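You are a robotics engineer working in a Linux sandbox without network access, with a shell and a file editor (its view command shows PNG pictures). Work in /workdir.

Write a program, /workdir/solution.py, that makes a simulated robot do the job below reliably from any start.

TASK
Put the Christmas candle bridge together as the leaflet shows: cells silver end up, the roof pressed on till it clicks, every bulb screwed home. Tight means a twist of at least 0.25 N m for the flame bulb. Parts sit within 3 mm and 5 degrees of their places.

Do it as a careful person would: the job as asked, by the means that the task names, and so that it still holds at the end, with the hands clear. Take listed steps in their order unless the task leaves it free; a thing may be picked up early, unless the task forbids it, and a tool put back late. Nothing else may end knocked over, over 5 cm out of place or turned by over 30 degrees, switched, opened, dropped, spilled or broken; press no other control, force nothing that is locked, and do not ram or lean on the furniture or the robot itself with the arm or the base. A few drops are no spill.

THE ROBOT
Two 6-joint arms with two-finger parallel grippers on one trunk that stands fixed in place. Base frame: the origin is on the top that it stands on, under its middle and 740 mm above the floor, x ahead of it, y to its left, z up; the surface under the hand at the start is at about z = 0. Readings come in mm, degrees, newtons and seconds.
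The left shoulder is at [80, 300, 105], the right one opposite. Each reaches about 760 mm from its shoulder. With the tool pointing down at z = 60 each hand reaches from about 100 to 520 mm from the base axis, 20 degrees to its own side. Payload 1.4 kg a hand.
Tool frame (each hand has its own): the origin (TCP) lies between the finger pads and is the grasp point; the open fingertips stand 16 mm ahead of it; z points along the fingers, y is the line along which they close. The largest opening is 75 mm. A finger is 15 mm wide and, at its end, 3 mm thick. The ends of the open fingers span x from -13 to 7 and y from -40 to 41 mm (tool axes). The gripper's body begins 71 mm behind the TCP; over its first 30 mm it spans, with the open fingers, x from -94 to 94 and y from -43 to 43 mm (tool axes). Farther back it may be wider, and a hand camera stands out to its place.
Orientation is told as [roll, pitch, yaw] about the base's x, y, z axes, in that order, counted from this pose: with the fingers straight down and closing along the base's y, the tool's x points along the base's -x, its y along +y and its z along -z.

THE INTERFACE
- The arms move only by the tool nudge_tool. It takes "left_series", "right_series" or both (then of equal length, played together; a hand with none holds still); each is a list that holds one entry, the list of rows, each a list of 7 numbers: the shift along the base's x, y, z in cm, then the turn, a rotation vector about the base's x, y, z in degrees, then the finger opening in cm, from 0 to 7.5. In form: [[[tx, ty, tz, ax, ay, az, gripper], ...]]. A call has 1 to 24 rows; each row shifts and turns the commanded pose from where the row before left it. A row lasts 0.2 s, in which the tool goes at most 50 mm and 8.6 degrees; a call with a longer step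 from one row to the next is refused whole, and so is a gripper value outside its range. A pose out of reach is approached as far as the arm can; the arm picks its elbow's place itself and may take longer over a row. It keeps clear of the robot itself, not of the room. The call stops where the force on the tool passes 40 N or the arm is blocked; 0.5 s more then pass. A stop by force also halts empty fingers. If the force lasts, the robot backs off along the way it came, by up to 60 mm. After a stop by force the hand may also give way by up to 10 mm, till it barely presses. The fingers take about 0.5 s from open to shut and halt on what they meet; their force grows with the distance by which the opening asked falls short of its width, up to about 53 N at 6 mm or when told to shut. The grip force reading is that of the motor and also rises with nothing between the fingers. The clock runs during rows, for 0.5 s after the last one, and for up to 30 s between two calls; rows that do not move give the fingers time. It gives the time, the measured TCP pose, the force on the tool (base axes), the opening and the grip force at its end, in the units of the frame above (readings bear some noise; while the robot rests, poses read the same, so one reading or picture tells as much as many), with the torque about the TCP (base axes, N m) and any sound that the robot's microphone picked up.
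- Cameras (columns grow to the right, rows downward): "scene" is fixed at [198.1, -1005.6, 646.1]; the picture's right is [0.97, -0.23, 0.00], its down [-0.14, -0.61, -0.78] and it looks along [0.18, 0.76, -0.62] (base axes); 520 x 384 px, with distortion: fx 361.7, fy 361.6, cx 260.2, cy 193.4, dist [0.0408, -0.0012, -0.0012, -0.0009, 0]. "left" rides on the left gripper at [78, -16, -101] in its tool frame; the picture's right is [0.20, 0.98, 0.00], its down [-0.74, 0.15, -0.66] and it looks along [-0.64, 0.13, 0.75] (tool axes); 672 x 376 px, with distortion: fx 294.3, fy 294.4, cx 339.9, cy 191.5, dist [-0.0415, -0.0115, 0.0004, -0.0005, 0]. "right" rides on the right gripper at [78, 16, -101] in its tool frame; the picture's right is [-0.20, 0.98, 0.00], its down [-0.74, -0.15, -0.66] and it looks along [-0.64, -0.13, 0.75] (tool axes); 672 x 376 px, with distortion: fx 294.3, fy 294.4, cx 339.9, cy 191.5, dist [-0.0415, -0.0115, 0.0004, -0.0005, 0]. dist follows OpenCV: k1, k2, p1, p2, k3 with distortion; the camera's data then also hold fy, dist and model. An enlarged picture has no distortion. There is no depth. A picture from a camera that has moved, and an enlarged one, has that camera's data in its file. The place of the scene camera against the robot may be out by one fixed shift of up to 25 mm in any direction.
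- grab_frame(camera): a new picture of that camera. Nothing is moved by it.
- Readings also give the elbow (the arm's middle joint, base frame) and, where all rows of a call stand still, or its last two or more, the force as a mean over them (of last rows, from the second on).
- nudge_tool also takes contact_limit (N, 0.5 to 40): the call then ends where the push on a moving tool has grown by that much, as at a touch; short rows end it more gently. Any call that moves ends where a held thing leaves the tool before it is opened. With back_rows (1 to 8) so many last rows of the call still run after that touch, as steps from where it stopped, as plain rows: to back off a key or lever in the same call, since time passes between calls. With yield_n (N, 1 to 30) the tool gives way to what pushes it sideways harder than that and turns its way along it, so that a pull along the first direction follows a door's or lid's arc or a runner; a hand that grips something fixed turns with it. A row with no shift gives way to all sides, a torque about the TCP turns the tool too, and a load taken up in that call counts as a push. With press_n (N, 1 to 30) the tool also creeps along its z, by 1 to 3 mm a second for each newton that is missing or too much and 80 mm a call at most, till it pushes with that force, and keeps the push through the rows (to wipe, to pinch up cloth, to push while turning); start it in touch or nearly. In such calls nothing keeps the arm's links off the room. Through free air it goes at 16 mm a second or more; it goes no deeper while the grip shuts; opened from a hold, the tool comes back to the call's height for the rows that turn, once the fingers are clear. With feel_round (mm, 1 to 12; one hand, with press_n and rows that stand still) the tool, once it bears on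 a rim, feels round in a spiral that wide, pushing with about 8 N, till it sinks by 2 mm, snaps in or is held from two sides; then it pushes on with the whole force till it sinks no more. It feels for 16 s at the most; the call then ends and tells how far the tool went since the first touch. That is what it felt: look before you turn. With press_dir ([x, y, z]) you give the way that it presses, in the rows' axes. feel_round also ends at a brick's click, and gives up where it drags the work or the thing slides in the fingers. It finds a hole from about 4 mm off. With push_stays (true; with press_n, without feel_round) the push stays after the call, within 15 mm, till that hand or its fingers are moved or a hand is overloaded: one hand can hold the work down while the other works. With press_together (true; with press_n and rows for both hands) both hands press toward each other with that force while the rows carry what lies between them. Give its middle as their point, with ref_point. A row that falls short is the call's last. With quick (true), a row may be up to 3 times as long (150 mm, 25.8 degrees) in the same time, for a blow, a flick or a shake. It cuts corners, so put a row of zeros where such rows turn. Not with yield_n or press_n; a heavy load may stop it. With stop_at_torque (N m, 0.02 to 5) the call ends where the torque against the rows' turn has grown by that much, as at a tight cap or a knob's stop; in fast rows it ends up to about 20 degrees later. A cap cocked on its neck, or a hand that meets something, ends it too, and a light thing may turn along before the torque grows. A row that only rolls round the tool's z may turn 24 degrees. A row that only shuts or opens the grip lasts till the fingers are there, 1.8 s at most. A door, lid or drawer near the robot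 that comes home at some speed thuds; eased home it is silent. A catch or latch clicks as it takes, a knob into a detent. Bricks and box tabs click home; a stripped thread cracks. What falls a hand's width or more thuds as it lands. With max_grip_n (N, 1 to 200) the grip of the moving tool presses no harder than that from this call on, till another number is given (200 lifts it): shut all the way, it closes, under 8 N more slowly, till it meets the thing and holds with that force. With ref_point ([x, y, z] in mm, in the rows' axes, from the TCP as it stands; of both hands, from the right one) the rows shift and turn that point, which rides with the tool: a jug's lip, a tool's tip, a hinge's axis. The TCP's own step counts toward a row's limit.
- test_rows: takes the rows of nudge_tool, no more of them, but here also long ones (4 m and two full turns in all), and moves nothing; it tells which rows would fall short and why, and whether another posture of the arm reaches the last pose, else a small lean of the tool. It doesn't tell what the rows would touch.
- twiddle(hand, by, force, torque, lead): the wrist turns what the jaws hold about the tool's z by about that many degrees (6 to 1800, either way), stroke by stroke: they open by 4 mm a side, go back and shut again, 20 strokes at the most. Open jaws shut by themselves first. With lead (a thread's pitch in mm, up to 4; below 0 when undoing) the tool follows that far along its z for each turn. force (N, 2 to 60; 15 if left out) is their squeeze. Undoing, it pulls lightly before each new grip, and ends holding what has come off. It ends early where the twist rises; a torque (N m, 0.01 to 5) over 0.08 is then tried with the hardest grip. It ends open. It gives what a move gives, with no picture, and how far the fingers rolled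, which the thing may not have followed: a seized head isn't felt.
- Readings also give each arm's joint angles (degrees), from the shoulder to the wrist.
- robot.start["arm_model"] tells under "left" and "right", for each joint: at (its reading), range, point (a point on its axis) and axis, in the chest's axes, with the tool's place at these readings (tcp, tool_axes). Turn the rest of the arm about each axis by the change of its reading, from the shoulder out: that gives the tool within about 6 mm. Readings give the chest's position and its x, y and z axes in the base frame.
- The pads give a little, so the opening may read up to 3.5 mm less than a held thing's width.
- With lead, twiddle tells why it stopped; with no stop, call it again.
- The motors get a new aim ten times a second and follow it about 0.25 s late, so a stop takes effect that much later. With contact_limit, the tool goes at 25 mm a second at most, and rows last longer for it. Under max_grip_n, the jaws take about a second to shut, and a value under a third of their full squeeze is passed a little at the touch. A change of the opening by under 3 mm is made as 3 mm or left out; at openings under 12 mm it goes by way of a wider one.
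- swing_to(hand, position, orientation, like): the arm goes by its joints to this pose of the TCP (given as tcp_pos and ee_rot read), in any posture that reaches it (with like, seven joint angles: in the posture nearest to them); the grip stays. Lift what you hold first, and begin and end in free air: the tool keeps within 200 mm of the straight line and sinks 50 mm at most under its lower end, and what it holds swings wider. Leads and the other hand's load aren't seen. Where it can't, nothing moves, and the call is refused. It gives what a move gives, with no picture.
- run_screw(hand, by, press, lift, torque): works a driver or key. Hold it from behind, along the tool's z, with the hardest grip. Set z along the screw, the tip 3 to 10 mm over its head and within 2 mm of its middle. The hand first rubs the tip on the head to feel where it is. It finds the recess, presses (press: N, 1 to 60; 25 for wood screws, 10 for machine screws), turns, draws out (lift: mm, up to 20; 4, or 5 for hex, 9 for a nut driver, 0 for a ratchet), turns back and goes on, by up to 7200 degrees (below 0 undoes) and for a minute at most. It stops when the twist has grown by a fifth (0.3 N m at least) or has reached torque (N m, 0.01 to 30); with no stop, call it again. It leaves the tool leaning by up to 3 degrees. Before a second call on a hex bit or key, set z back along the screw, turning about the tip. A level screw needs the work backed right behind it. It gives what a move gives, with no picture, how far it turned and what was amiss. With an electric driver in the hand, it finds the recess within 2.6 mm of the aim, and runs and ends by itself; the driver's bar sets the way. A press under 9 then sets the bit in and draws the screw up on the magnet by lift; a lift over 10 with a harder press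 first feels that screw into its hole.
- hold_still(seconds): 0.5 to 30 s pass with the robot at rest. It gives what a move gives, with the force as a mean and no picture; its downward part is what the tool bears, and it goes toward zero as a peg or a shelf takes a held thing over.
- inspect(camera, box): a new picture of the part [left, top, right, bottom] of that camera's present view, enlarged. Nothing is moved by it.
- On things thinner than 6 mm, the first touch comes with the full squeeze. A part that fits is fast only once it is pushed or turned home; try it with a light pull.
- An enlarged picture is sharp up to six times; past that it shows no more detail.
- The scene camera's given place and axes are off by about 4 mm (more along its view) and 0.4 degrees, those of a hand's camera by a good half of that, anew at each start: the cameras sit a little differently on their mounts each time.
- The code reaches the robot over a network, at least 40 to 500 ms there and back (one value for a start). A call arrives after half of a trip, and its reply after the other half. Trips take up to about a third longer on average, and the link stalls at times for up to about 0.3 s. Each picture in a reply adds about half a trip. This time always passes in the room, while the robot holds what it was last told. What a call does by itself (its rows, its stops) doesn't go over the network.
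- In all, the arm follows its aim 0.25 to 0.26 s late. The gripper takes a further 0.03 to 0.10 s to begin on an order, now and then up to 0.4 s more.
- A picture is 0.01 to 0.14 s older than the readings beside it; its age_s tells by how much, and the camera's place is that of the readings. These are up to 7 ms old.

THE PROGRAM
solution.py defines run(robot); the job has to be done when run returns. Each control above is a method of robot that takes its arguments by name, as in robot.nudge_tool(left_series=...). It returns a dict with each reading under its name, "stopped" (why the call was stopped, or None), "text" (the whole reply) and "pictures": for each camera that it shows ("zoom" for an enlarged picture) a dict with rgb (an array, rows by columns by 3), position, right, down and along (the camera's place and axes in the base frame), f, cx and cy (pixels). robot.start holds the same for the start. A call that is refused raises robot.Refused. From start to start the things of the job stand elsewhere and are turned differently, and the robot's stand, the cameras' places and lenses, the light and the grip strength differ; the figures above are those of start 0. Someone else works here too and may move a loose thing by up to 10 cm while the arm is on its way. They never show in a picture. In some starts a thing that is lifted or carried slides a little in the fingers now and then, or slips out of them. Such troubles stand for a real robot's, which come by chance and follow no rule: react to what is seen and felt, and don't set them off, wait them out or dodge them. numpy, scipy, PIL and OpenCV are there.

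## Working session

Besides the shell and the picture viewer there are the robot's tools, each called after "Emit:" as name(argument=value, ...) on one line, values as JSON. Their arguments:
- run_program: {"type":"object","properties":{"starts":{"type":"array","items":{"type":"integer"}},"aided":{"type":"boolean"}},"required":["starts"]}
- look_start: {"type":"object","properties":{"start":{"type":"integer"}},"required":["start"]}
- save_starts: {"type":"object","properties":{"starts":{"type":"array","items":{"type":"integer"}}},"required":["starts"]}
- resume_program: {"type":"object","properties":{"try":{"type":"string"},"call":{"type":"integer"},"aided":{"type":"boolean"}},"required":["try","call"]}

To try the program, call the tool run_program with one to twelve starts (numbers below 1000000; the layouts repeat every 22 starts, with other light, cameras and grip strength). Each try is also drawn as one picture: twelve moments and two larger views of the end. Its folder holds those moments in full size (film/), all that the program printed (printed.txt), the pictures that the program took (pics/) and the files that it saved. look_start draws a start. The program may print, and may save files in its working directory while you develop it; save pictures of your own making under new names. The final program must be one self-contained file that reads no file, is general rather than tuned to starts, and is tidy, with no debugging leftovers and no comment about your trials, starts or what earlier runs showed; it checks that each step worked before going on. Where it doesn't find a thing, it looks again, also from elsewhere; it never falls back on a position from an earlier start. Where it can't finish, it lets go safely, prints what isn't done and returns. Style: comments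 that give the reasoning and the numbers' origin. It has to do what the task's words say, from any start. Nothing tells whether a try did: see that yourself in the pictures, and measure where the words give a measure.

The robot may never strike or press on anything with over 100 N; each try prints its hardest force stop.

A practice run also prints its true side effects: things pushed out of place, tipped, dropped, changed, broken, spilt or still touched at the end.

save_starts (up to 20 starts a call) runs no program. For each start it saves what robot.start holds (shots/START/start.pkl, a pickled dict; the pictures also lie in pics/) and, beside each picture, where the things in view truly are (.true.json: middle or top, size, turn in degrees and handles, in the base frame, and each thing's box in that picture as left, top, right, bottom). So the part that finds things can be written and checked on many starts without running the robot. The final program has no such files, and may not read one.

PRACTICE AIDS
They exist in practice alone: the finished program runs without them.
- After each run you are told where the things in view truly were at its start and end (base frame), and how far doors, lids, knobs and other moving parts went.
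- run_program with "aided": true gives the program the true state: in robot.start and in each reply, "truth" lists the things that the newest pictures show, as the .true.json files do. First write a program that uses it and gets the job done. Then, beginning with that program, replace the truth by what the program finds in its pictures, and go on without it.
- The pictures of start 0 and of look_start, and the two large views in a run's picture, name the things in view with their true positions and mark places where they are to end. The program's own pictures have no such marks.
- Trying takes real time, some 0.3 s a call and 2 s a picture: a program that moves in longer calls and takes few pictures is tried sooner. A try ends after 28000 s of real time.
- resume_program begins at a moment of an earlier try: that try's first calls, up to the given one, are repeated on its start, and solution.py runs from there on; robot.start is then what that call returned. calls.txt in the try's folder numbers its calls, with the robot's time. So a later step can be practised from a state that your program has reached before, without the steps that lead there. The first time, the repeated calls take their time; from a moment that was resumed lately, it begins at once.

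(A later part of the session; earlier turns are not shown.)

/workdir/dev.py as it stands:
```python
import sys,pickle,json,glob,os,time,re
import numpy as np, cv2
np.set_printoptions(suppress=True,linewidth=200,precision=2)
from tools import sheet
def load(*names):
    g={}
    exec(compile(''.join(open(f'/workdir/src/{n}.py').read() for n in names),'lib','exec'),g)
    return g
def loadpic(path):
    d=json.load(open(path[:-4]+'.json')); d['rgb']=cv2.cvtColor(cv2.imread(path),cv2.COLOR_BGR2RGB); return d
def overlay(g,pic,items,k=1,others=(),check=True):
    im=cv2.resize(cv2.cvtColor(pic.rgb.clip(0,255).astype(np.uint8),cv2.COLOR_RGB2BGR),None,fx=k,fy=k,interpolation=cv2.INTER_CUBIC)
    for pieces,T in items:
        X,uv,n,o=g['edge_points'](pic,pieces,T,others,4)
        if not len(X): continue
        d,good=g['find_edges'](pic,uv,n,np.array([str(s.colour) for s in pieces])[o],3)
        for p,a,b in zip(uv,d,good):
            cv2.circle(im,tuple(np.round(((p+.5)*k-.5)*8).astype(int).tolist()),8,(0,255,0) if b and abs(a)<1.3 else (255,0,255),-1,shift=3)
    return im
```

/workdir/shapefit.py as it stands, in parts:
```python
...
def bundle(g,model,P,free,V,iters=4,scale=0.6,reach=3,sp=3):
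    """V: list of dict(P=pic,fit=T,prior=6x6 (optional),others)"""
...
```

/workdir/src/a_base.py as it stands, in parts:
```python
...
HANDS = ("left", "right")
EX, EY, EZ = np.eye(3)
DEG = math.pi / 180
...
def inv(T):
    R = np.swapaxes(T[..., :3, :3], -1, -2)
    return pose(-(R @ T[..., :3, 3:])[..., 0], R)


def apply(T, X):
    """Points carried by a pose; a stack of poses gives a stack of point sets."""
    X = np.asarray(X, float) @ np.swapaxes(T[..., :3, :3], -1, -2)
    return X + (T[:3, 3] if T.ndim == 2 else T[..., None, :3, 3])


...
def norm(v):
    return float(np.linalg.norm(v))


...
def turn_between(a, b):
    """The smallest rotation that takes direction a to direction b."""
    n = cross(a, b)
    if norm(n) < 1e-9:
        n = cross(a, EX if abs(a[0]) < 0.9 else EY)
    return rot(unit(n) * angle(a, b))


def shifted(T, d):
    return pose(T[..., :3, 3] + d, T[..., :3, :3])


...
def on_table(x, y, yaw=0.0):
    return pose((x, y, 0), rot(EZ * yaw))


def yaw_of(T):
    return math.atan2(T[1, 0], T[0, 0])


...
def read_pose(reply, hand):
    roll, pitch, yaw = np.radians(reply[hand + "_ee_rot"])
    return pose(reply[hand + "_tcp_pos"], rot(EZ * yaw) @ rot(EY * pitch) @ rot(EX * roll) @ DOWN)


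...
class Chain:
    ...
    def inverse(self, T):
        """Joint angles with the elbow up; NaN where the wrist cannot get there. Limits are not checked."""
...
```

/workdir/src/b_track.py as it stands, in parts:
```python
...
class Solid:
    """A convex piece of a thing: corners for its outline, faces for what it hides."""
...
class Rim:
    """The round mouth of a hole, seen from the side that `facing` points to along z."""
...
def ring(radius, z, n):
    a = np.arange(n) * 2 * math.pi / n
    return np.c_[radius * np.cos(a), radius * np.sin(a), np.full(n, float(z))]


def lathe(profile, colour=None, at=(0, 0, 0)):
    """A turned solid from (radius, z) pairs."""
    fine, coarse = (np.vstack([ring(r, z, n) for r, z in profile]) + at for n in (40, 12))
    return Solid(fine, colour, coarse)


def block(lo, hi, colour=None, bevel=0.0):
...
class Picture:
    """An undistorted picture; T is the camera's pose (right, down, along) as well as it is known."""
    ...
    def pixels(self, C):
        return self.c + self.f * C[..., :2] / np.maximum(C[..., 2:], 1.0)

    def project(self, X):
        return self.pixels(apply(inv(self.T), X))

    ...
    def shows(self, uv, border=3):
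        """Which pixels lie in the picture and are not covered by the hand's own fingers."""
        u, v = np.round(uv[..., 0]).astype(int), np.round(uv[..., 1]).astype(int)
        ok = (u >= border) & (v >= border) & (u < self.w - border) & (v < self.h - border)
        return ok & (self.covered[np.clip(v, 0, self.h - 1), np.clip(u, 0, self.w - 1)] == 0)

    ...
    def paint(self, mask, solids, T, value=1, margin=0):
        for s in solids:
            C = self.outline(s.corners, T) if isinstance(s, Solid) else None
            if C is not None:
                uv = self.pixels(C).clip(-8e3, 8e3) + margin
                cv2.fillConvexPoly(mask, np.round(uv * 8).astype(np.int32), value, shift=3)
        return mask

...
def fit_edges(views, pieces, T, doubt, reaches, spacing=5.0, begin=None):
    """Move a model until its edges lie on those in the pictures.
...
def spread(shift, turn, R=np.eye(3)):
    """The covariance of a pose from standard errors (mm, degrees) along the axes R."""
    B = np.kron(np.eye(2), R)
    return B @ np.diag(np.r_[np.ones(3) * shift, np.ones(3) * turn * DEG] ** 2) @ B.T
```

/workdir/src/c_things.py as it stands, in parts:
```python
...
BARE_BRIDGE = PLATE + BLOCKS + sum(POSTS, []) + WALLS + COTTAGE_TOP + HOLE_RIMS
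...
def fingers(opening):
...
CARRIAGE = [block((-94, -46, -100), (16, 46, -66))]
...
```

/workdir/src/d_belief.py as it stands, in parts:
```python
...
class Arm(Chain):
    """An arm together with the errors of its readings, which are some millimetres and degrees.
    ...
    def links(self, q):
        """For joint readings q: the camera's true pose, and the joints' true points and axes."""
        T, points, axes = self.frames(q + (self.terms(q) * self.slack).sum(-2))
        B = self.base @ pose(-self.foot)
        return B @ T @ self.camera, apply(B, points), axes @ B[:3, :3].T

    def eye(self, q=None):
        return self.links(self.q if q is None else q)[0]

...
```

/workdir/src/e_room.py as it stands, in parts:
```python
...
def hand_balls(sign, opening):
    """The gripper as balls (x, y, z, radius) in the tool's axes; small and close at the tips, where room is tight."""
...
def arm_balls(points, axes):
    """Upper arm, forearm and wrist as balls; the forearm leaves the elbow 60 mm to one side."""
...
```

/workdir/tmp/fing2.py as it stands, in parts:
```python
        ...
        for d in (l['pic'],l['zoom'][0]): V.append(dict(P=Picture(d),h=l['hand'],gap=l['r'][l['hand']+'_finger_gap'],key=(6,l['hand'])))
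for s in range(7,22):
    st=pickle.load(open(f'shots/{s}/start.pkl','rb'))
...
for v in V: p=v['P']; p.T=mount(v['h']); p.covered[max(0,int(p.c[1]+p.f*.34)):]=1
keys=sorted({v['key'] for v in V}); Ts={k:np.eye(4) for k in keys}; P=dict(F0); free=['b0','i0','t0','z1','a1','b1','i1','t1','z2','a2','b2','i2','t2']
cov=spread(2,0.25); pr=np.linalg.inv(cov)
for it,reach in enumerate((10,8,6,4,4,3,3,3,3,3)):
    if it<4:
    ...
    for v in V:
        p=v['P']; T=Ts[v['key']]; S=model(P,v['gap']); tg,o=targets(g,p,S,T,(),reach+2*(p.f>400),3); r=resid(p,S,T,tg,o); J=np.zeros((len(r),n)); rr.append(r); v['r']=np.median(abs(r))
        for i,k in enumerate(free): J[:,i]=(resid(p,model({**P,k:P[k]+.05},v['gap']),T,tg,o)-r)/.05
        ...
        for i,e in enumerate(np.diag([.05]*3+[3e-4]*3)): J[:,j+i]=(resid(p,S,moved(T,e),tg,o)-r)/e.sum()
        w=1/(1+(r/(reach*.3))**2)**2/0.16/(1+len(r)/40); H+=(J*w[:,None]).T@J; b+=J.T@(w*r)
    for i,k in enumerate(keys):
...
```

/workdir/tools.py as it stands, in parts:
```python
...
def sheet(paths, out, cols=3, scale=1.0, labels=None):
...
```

View /workdir/tmp/a.png

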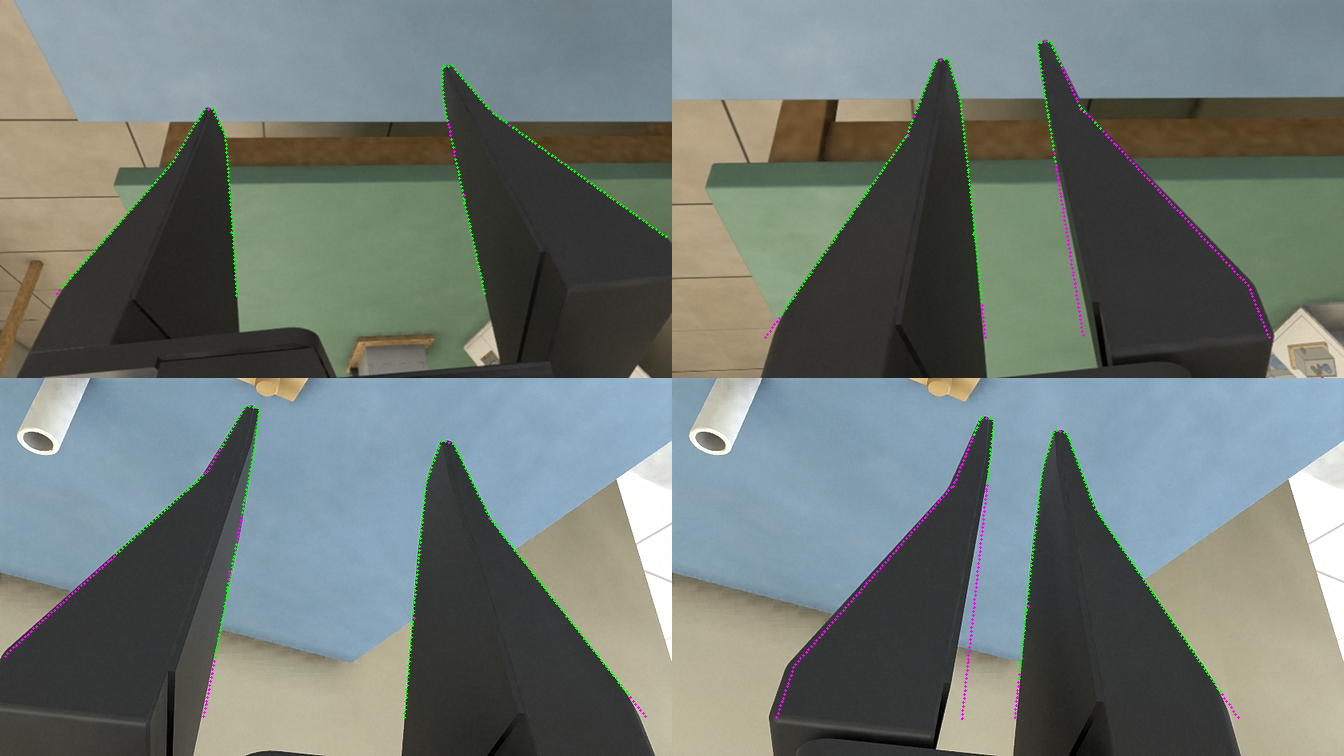

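```bash
cd /workdir && sed -i "s/reach+2\*(p.f>400)/reach*(1+(p.f>400))/; s/enumerate((10,8,6,4,4,3,3,3,3,3))/enumerate((10,8,8,8,8,8,6,6,6,4,4,4,3,3,3))/; s/for s in range(7,22):/for s in range(7,13):/; s/'i2','t2'\]/'i2','t2','a3','t3','i3']/; s/(r\/(reach\*.3))/(r\/(reach*.5))/" tmp/fing2.py && ./py tmp/fing2.py | tail -3
```

```text
0.3494980335215274 {'b0': -5.8, 'i0': -0.1, 't0': 2.9, 'z1': -9.8, 'a1': 7.0, 'b1': -27.2, 'i1': 0.5, 't1': 6.8, 'z2': -55.0, 'a2': 9.0, 'b2': -68.1, 'i2': 3.7, 't2': 23.4, 'a3': 8.5, 't3': 23.5, 'i3': 3.9} [0.24 0.34 0.25 0.43 0.49 0.78 0.43 0.76 1.17 2.47 0.25 0.39 0.27 0.45 0.54 0.87 0.44 0.77 1.23 2.47]
left [-1.48  0.57 -1.95 -0.29  0.01 -0.17] [1.4  1.64 1.44 0.13 0.1  0.1 ] [-0.57 -0.42 -0.81 -0.58  0.19 -0.32]
right [-1.38  0.06  0.29  0.31  0.13  0.15] [2.12 1.31 2.61 0.09 0.11 0.1 ] [-1.64  1.73  0.43  0.45  0.12  0.36]
```

```bash
cd /workdir
cat > tmp/oth.py <<'EOF'
from dev import *
g=load('a_base','b_track','c_things','d_belief','e_room'); globals().update(g)
D=pickle.load(open('runs/011_start6/log.pkl','rb')); arms={h:Arm(D['start'],h) for h in HANDS}
for h,a in arms.items():
    for k,v in D['arms'][h].items(): setattr(a,k,v)
ims=[]
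def draw(p,a,q,k=1):
    im=cv2.resize(cv2.cvtColor(p.rgb.astype(np.uint8),cv2.COLOR_RGB2BGR),None,fx=k,fy=k,interpolation=cv2.INTER_CUBIC); im=(255*(im/255.)**.7).astype(np.uint8)
    e,P,A=a.links(q); b=hand_balls(a.sign,75); X,r=arm_balls(P,A); X=np.vstack([X,apply(e@a.tcp,b[:,:3])]); r=np.r_[r,b[:,3]]; m=np.zeros(im.shape[:2],np.uint8)
    for x,rr in zip(X,r):
        C=apply(inv(p.T),x+ring(rr,0,20)@turn_between(EZ,x-p.T[:3,3]).T)
        if C[:,2].min()>10: cv2.fillConvexPoly(m,(p.pixels(C)*k).astype(np.int32),1)
    cv2.drawContours(im,cv2.findContours(m,cv2.RETR_LIST,cv2.CHAIN_APPROX_NONE)[0],-1,(0,255,0),1); return im
for l in D['log']:
    if l['tag']=='other': p=Picture(l['pic']); p.T=l['eye']; ims.append(draw(p,arms['left'],l['oq']))
st=pickle.load(open('shots/0/start.pkl','rb')); a=Arm(st,'right'); ims.append(draw(Picture(st['pictures']['scene']),a,a.q,2)[90:466,150:822])
Z=[l for l in D['log'] if l['tag'] in('cellholder','bulbstrip','pegstrip')]
ims+=[cv2.cvtColor(Z[i]['zoom'][0]['rgb'],cv2.COLOR_RGB2BGR) for i in (1,5,8,9,10)]
sheet(ims,'tmp/a.png',3,0.8,labels=['']*12)
EOF
./py tmp/oth.py
```

```text
(no output)
```

View /workdir/tmp/a.png

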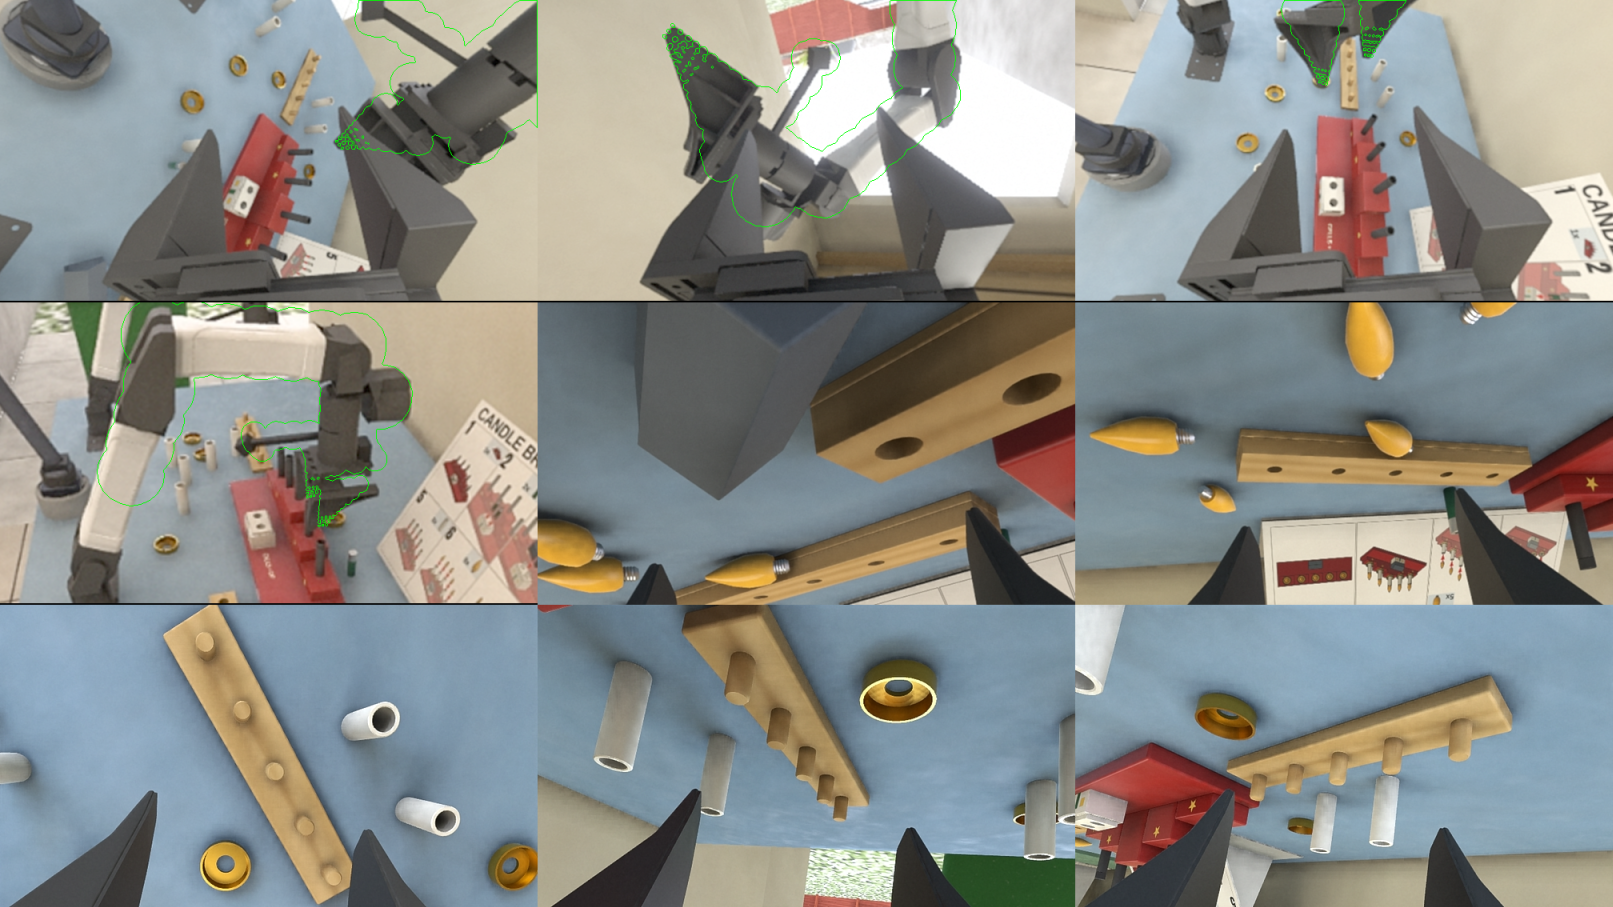

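```bash
cd /workdir && cat > tmp/hold.py <<'EOF'
from dev import *
from shapefit import *
g=load('a_base','b_track','c_things','d_belief'); globals().update(g)
D=pickle.load(open('runs/011_start6/log.pkl','rb')); A=pickle.load(open('tmp/shapes.pkl','rb'))[1]; arms={h:Arm(D['start'],h) for h in HANDS}
for h,a in arms.items():
    for k,v in A[h].items(): setattr(a,k,v)
    a.slack[4]=0
def pics(log,f):
    out=[]
    for l in log:
        if not f(l): continue
        a=arms[l['hand']]; p=Picture(l['pic']); p.T=shifted(a.eye(l['q'] if 'q' in l else a.inverse(read_pose(l['r'],l['hand']))),(0,0,.65)); p.paint(p.covered,fingers(l['r'][l['hand']+'_finger_gap'])+CARRIAGE,p.T@a.tcp); p.covered=cv2.dilate(p.covered,np.ones((15,15),np.uint8)); out.append(p)
    return out
L8=pickle.load(open('runs/008_start6/log.pkl','rb'))['log']
ALL=pics(D['log'],lambda l:l['tag'] not in('gap','other'))+pics(L8,lambda l:l['tag']=='view')
if __name__=='__main__':
  bar=lambda P:[block((-P['w'],-P['l'],0),(P['w'],P['l'],P['h']),'wood',1)]
  peg=lambda P:bar(P)+[lathe([(P['r'],P['h']),(P['r'],P['t'])],'wood',(0,k*P['p'],0)) for k in range(-2,3)]
  hol=lambda n:lambda P:bar(P)+[Rim((0,(k-(n-1)/2)*P['p'],P['h']),P['r'],'dark') for k in range(n)]
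  roof=lambda P:[Solid([(x*P['w'],y*P['l'],z) for x in(-1,1) for y in(-1,1) for z in(0,P['e'])]+[(x*P['t'],y*P['l'],P['h']) for y in(-1,1) for x in (-1,1)],'dark')]
  for name,M,P,T in (('peg',peg,dict(w=20,l=120,h=12,r=6.5,t=32,p=50),on_table(382,315,8*DEG)),('strip',hol(5),dict(w=20,l=120,h=18,r=5,p=50),on_table(385,-420,0)),('cellh',hol(2),dict(w=20,l=45,h=25,r=7.5,p=44),on_table(250,-272,0)),('roof',roof,dict(w=21.3,l=34.3,e=25,h=41.5,t=.3),on_table(183.6,-246.3,33.5*DEG))):
    Vs=[p for p in ALL if p.shows(p.project(T[:3,3])) and norm(p.T[:3,3]-T[:3,3])<430 and apply(inv(p.T),T[:3,3])[2]>50]
    T=max((fit_edges([(p,[]) for p in Vs],M(P),on_table(*T[:2,3],yaw_of(T)+d),spread((15,15,.1),(.1,.1,8)),(25,14,8,5,3)) for d in (-.15,0,.15)),key=lambda f:f.share).T
    V=[dict(P=p,fit=T,prior=np.linalg.inv(spread((1.5,1.5,.5),.2))) for p in Vs]; print(name,len(V),T[:3,3],round(yaw_of(T)/DEG,1),end=' '); P=bundle(g,M,P,list(P),V,4,2,6); bundle(g,M,P,list(P),V,4,.7,3)
  br=D['log'][-1]['br']; X=apply(br,(170,-300,120))
  S=sorted([p for p in ALL if apply(inv(p.T),X)[2]>100],key=lambda p:-(((p.rgb.min(2)>150)&(p.rgb[...,0]>p.rgb[...,2])).sum()))
  pickle.dump(S[:12],open('tmp/leaf.pkl','wb'))
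  sheet([cv2.cvtColor(p.rgb.astype(np.uint8),cv2.COLOR_RGB2BGR) for p in S[:12]],'tmp/a.png',4,.6)
EOF
./py tmp/hold.py | sed 's/([0-9.]*)//g'
```

```text
peg 11 [387.57 305.25  -0.02] 0.2 med 0.165 w=21.31 l=119.18 h=11.76 r=6.33 t=33.16 p=47.81
med 0.163 w=21.39 l=119.19 h=11.71 r=6.36 t=33.13 p=47.78
strip 16 [ 386.14 -432.39   -0.01] -1.7 med 0.197 w=21.99 l=125.10 h=17.76 r=4.88 p=47.84
med 0.187 w=22.06 l=125.29 h=17.76 r=4.91 p=47.90
cellh 24 [ 254.48 -261.67   -0.02] 1.3 med 0.32 w=19.79 l=51.51 h=22.05 r=7.65 p=40.05
med 0.282 w=19.88 l=52.19 h=22.12 r=7.69 p=40.07
roof 21 [ 183.04 -245.64   -0.07] 32.5 med 0.179 w=21.12 l=34.12 e=24.62 h=40.49 t=-0.02
med 0.189 w=21.21 l=34.18 e=24.19 h=40.40 t=-0.32Traceback (most recent call last):
  File "/workdir/tmp/hold.py", line 27, in <module>
    pickle.dump(S[:12],open('tmp/leaf.pkl','wb'))
    ~~~~~~~~~~~^^^^^^^^^^^^^^^^^^^^^^^^^^^^^^^^^^
_pickle.PicklingError: Can't pickle <class 'Picture'>: attribute lookup Picture on builtins failed
```

View /workdir/tmp/a.png

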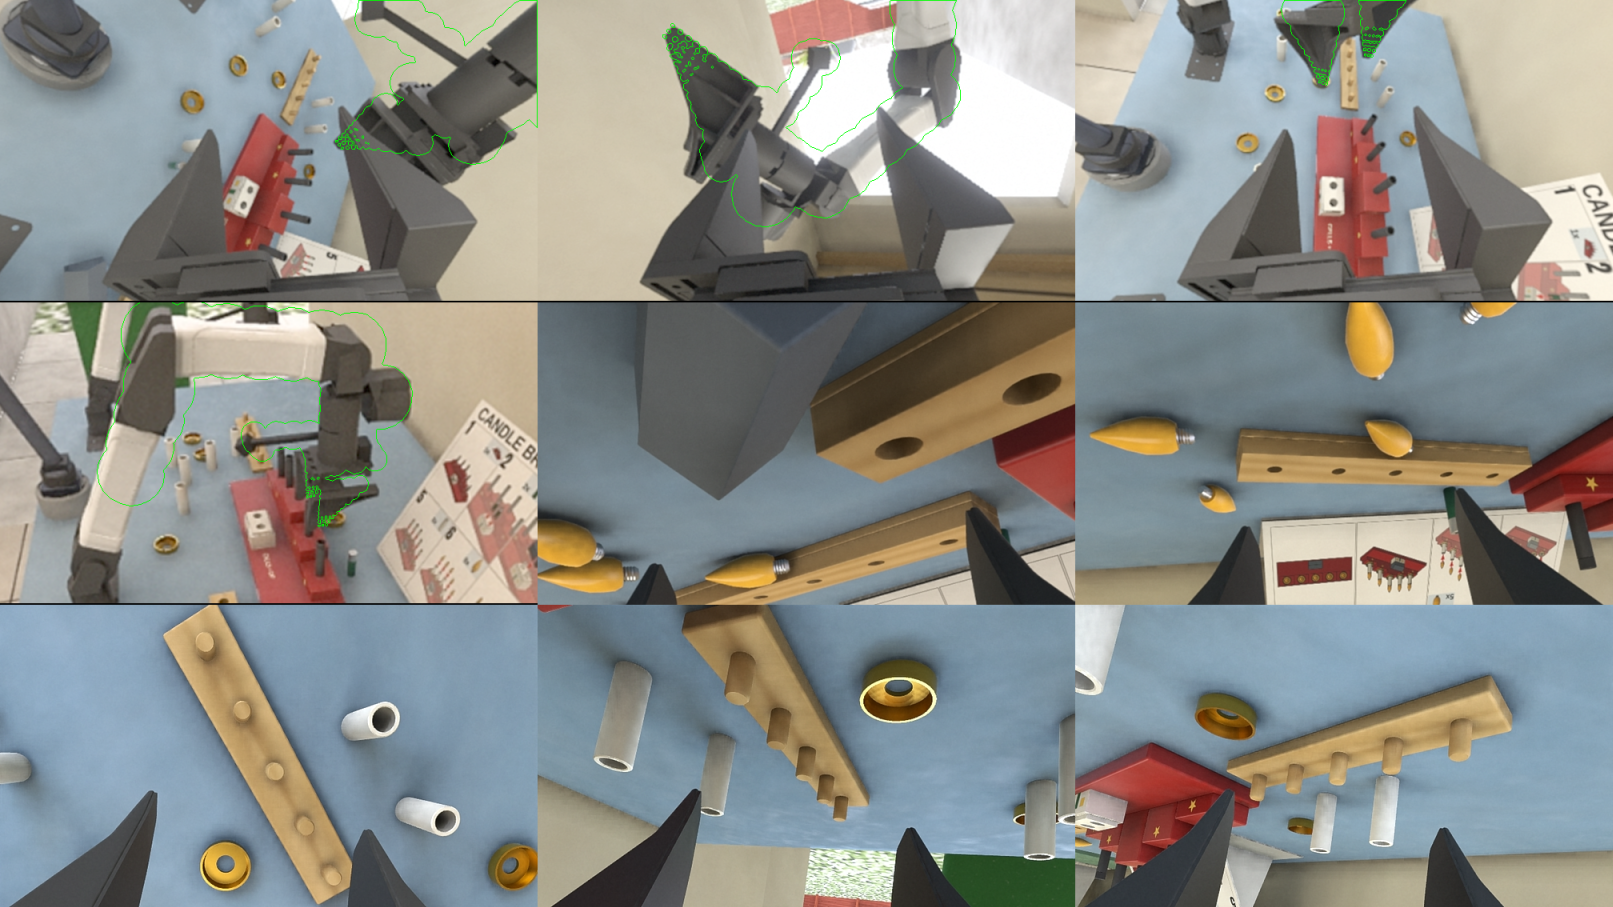

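```bash
cd /workdir && cat > tmp/leaf.py <<'EOF'
from hold import *
br=D['log'][-1]['br']; X=apply(br,(170,-300,120))
f0=g['feature']
def feat(rgb,c):
    if c=='paper':
        r,gg,b=rgb[...,0]+4,rgb[...,1]+4,rgb[...,2]+4
        return 1.5*np.log(gg)-4*np.abs(np.log(b/r)+.1)
    return f0(rgb,c)
g['feature']=feat
M=lambda P:[Solid([(x+d,y*P['l'],z) for x,z in((0,0),(P['x'],P['h'])) for y in(-1,1) for d in (0,2)],'paper')]
P=dict(l=210,x=148,h=257)
Vs=[p for p in ALL if apply(inv(p.T),X)[2]>100 and p.shows(p.project(apply(br,[(130,-100,0),(130,-500,0),(130,-300,0),(250,-100,250),(250,-500,250)]))).sum()>=2]
F=max((fit_edges([(p,[(BARE_BRIDGE,br)]) for p in Vs],M(P),br@on_table(x,y,0),spread((25,25,.1),(.1,.1,8)),(30,14,8,5),12) for x in (90,120,150) for y in (-320,-280,-240)),key=lambda f:f.share); T=F.T
V=[dict(P=p,fit=T,prior=np.linalg.inv(spread((1.5,1.5,.5),.2)),others=[(BARE_BRIDGE,br)]) for p in Vs]; print(len(V),F.share,(inv(br)@T)[:3,3],yaw_of(T)/DEG)
for r in (25,15,8,4):
    P=bundle(g,M,P,list(P),V,2,r/2,r,8); T=fit_edges([(p,[(BARE_BRIDGE,br)]) for p in Vs],M(P),T,spread((25,25,.1),(.1,.1,8)),(r,r),12).T
    for v in V: v['fit']=v['T0']=T
print((inv(br)@T)[:3,3],yaw_of(T)/DEG)
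sheet([overlay(g,v['P'],[(M(P),T)]) for v in V[::len(V)//6][:6]],'tmp/a.png',3,.75)
EOF
./py tmp/leaf.py
```

```text
32 0.4925847457627119 [ 123.62 -226.38    0.04] 3.1283424020481627
med 0.462 l=212.25(0.18) x=148.62(0.44) h=260.23(0.18)
med 0.25 l=212.62(0.18) x=151.19(0.45) h=263.40(0.19)
med 0.174 l=212.53(0.18) x=151.31(0.44) h=264.04(0.19)
med 0.232 l=212.47(0.18) x=151.06(0.46) h=263.98(0.19)
[ 124.54 -226.94    0.13] 3.3708111609318676
```

View /workdir/tmp/a.png

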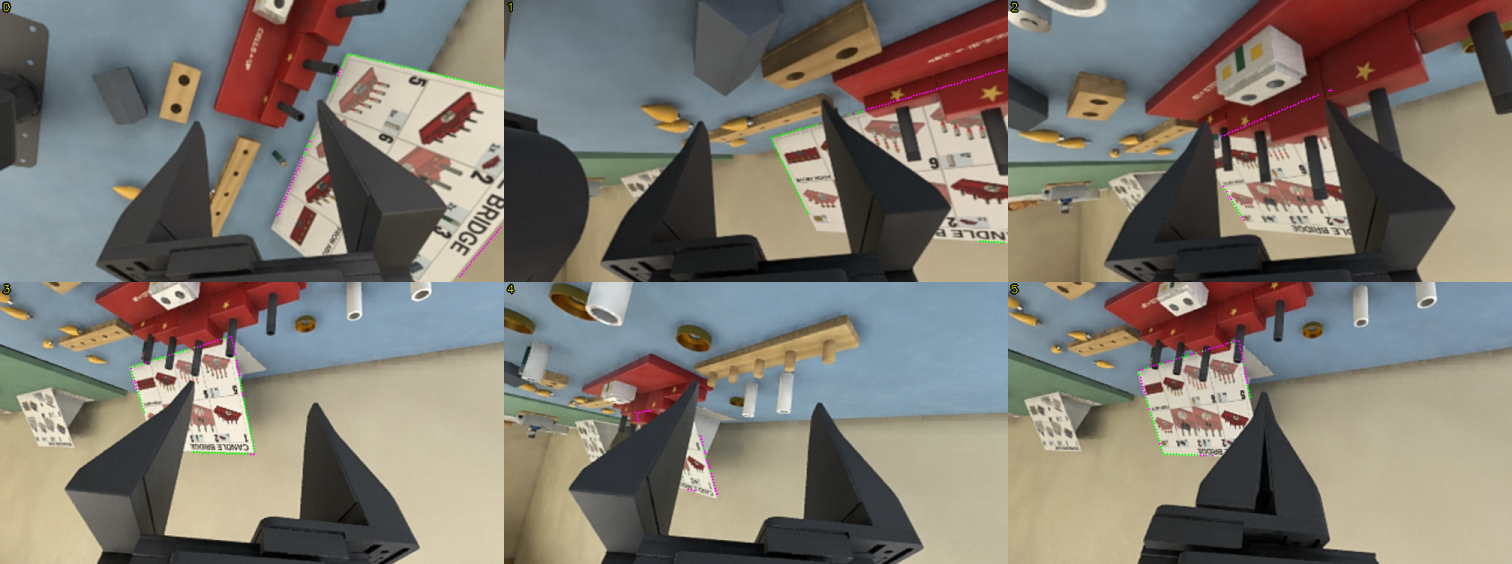

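```bash
cd /workdir
./py - <<'EOF'
from dev import *
R=[];K={}
for s in range(40):
    st=pickle.load(open(f'shots/{s}/start.pkl','rb'))
    for h in ('left','right'):
        rgb=st['pictures'][h]['rgb'].astype(float)+4; top=rgb[:200]; m=(top[...,2]>1.15*top[...,0])&(top[...,1]>60)
        if m.sum()>5000: t=np.median(top[m],0); R.append([t[1],t[0]/t[1],t[2]/t[1],np.median(abs(np.diff(top[...,1],axis=1))[m[:,1:]])])
        else: continue
        for x in json.load(open(f'shots/{s}/pics/000_{h}.true.json'))['things']:
            if 'box' in x:
                a,b,c,d=x['box']
                if c-a<14 or d-b<14: continue
                p=rgb[b+(d-b)*3//8:d-(d-b)*3//8,a+(c-a)*3//8:c-(c-a)*3//8].reshape(-1,3) if 'dish' not in x['name'] else rgb[b:d,a:c].reshape(-1,3)
                if 'dish' in x['name']: p=p[p[:,2]<.8*p[:,1]]
                if len(p)<4: continue
                v=np.median(p,0); K.setdefault(x['name'],[]).append([v[1]/t[1],v[0]/v[1],v[2]/v[1],v[0]/v[1]/(t[0]/t[1])*.78,v[2]/v[1]/(t[2]/t[1])*1.16])
print('table g, r/g, b/g, noise\n',np.percentile(R,[0,10,50,90,100],0).T)
for k,v in K.items(): print(k,len(v),*np.percentile(v,[10,50,90],0).T)
EOF
```

```text
table g, r/g, b/g, noise
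 [[ 96.   114.   130.5  145.5  162.  ]
 [  0.82   0.85   0.88   0.9    0.92]
 [  1.03   1.05   1.07   1.1    1.14]
 [  1.     1.     1.     2.     2.  ]]
drip dish 70 [0.42 0.49 1.03] [1.12 1.38 1.49] [0.24 0.32 0.78] [0.99 1.26 1.34] [0.26 0.34 0.83]
candle sleeve 96 [0.44 1.13 1.36] [0.99 1.05 1.12] [0.82 0.92 0.97] [0.91 0.94 0.99] [0.87 0.98 1.02]
flame bulb 131 [0.54 1.2  1.39] [0.91 1.33 1.39] [0.35 0.42 1.04] [0.79 1.18 1.21] [0.38 0.45 1.14]
green cell 20 [0.41 0.53 1.29] [0.56 0.93 1.41] [0.74 0.91 0.96] [0.48 0.81 1.24] [0.83 0.98 1.06]
cottage roof 3 [0.48 0.72 0.8 ] [1.   1.   1.03] [0.99 1.01 1.01] [0.86 0.87 0.91] [1.05 1.07 1.09]
```

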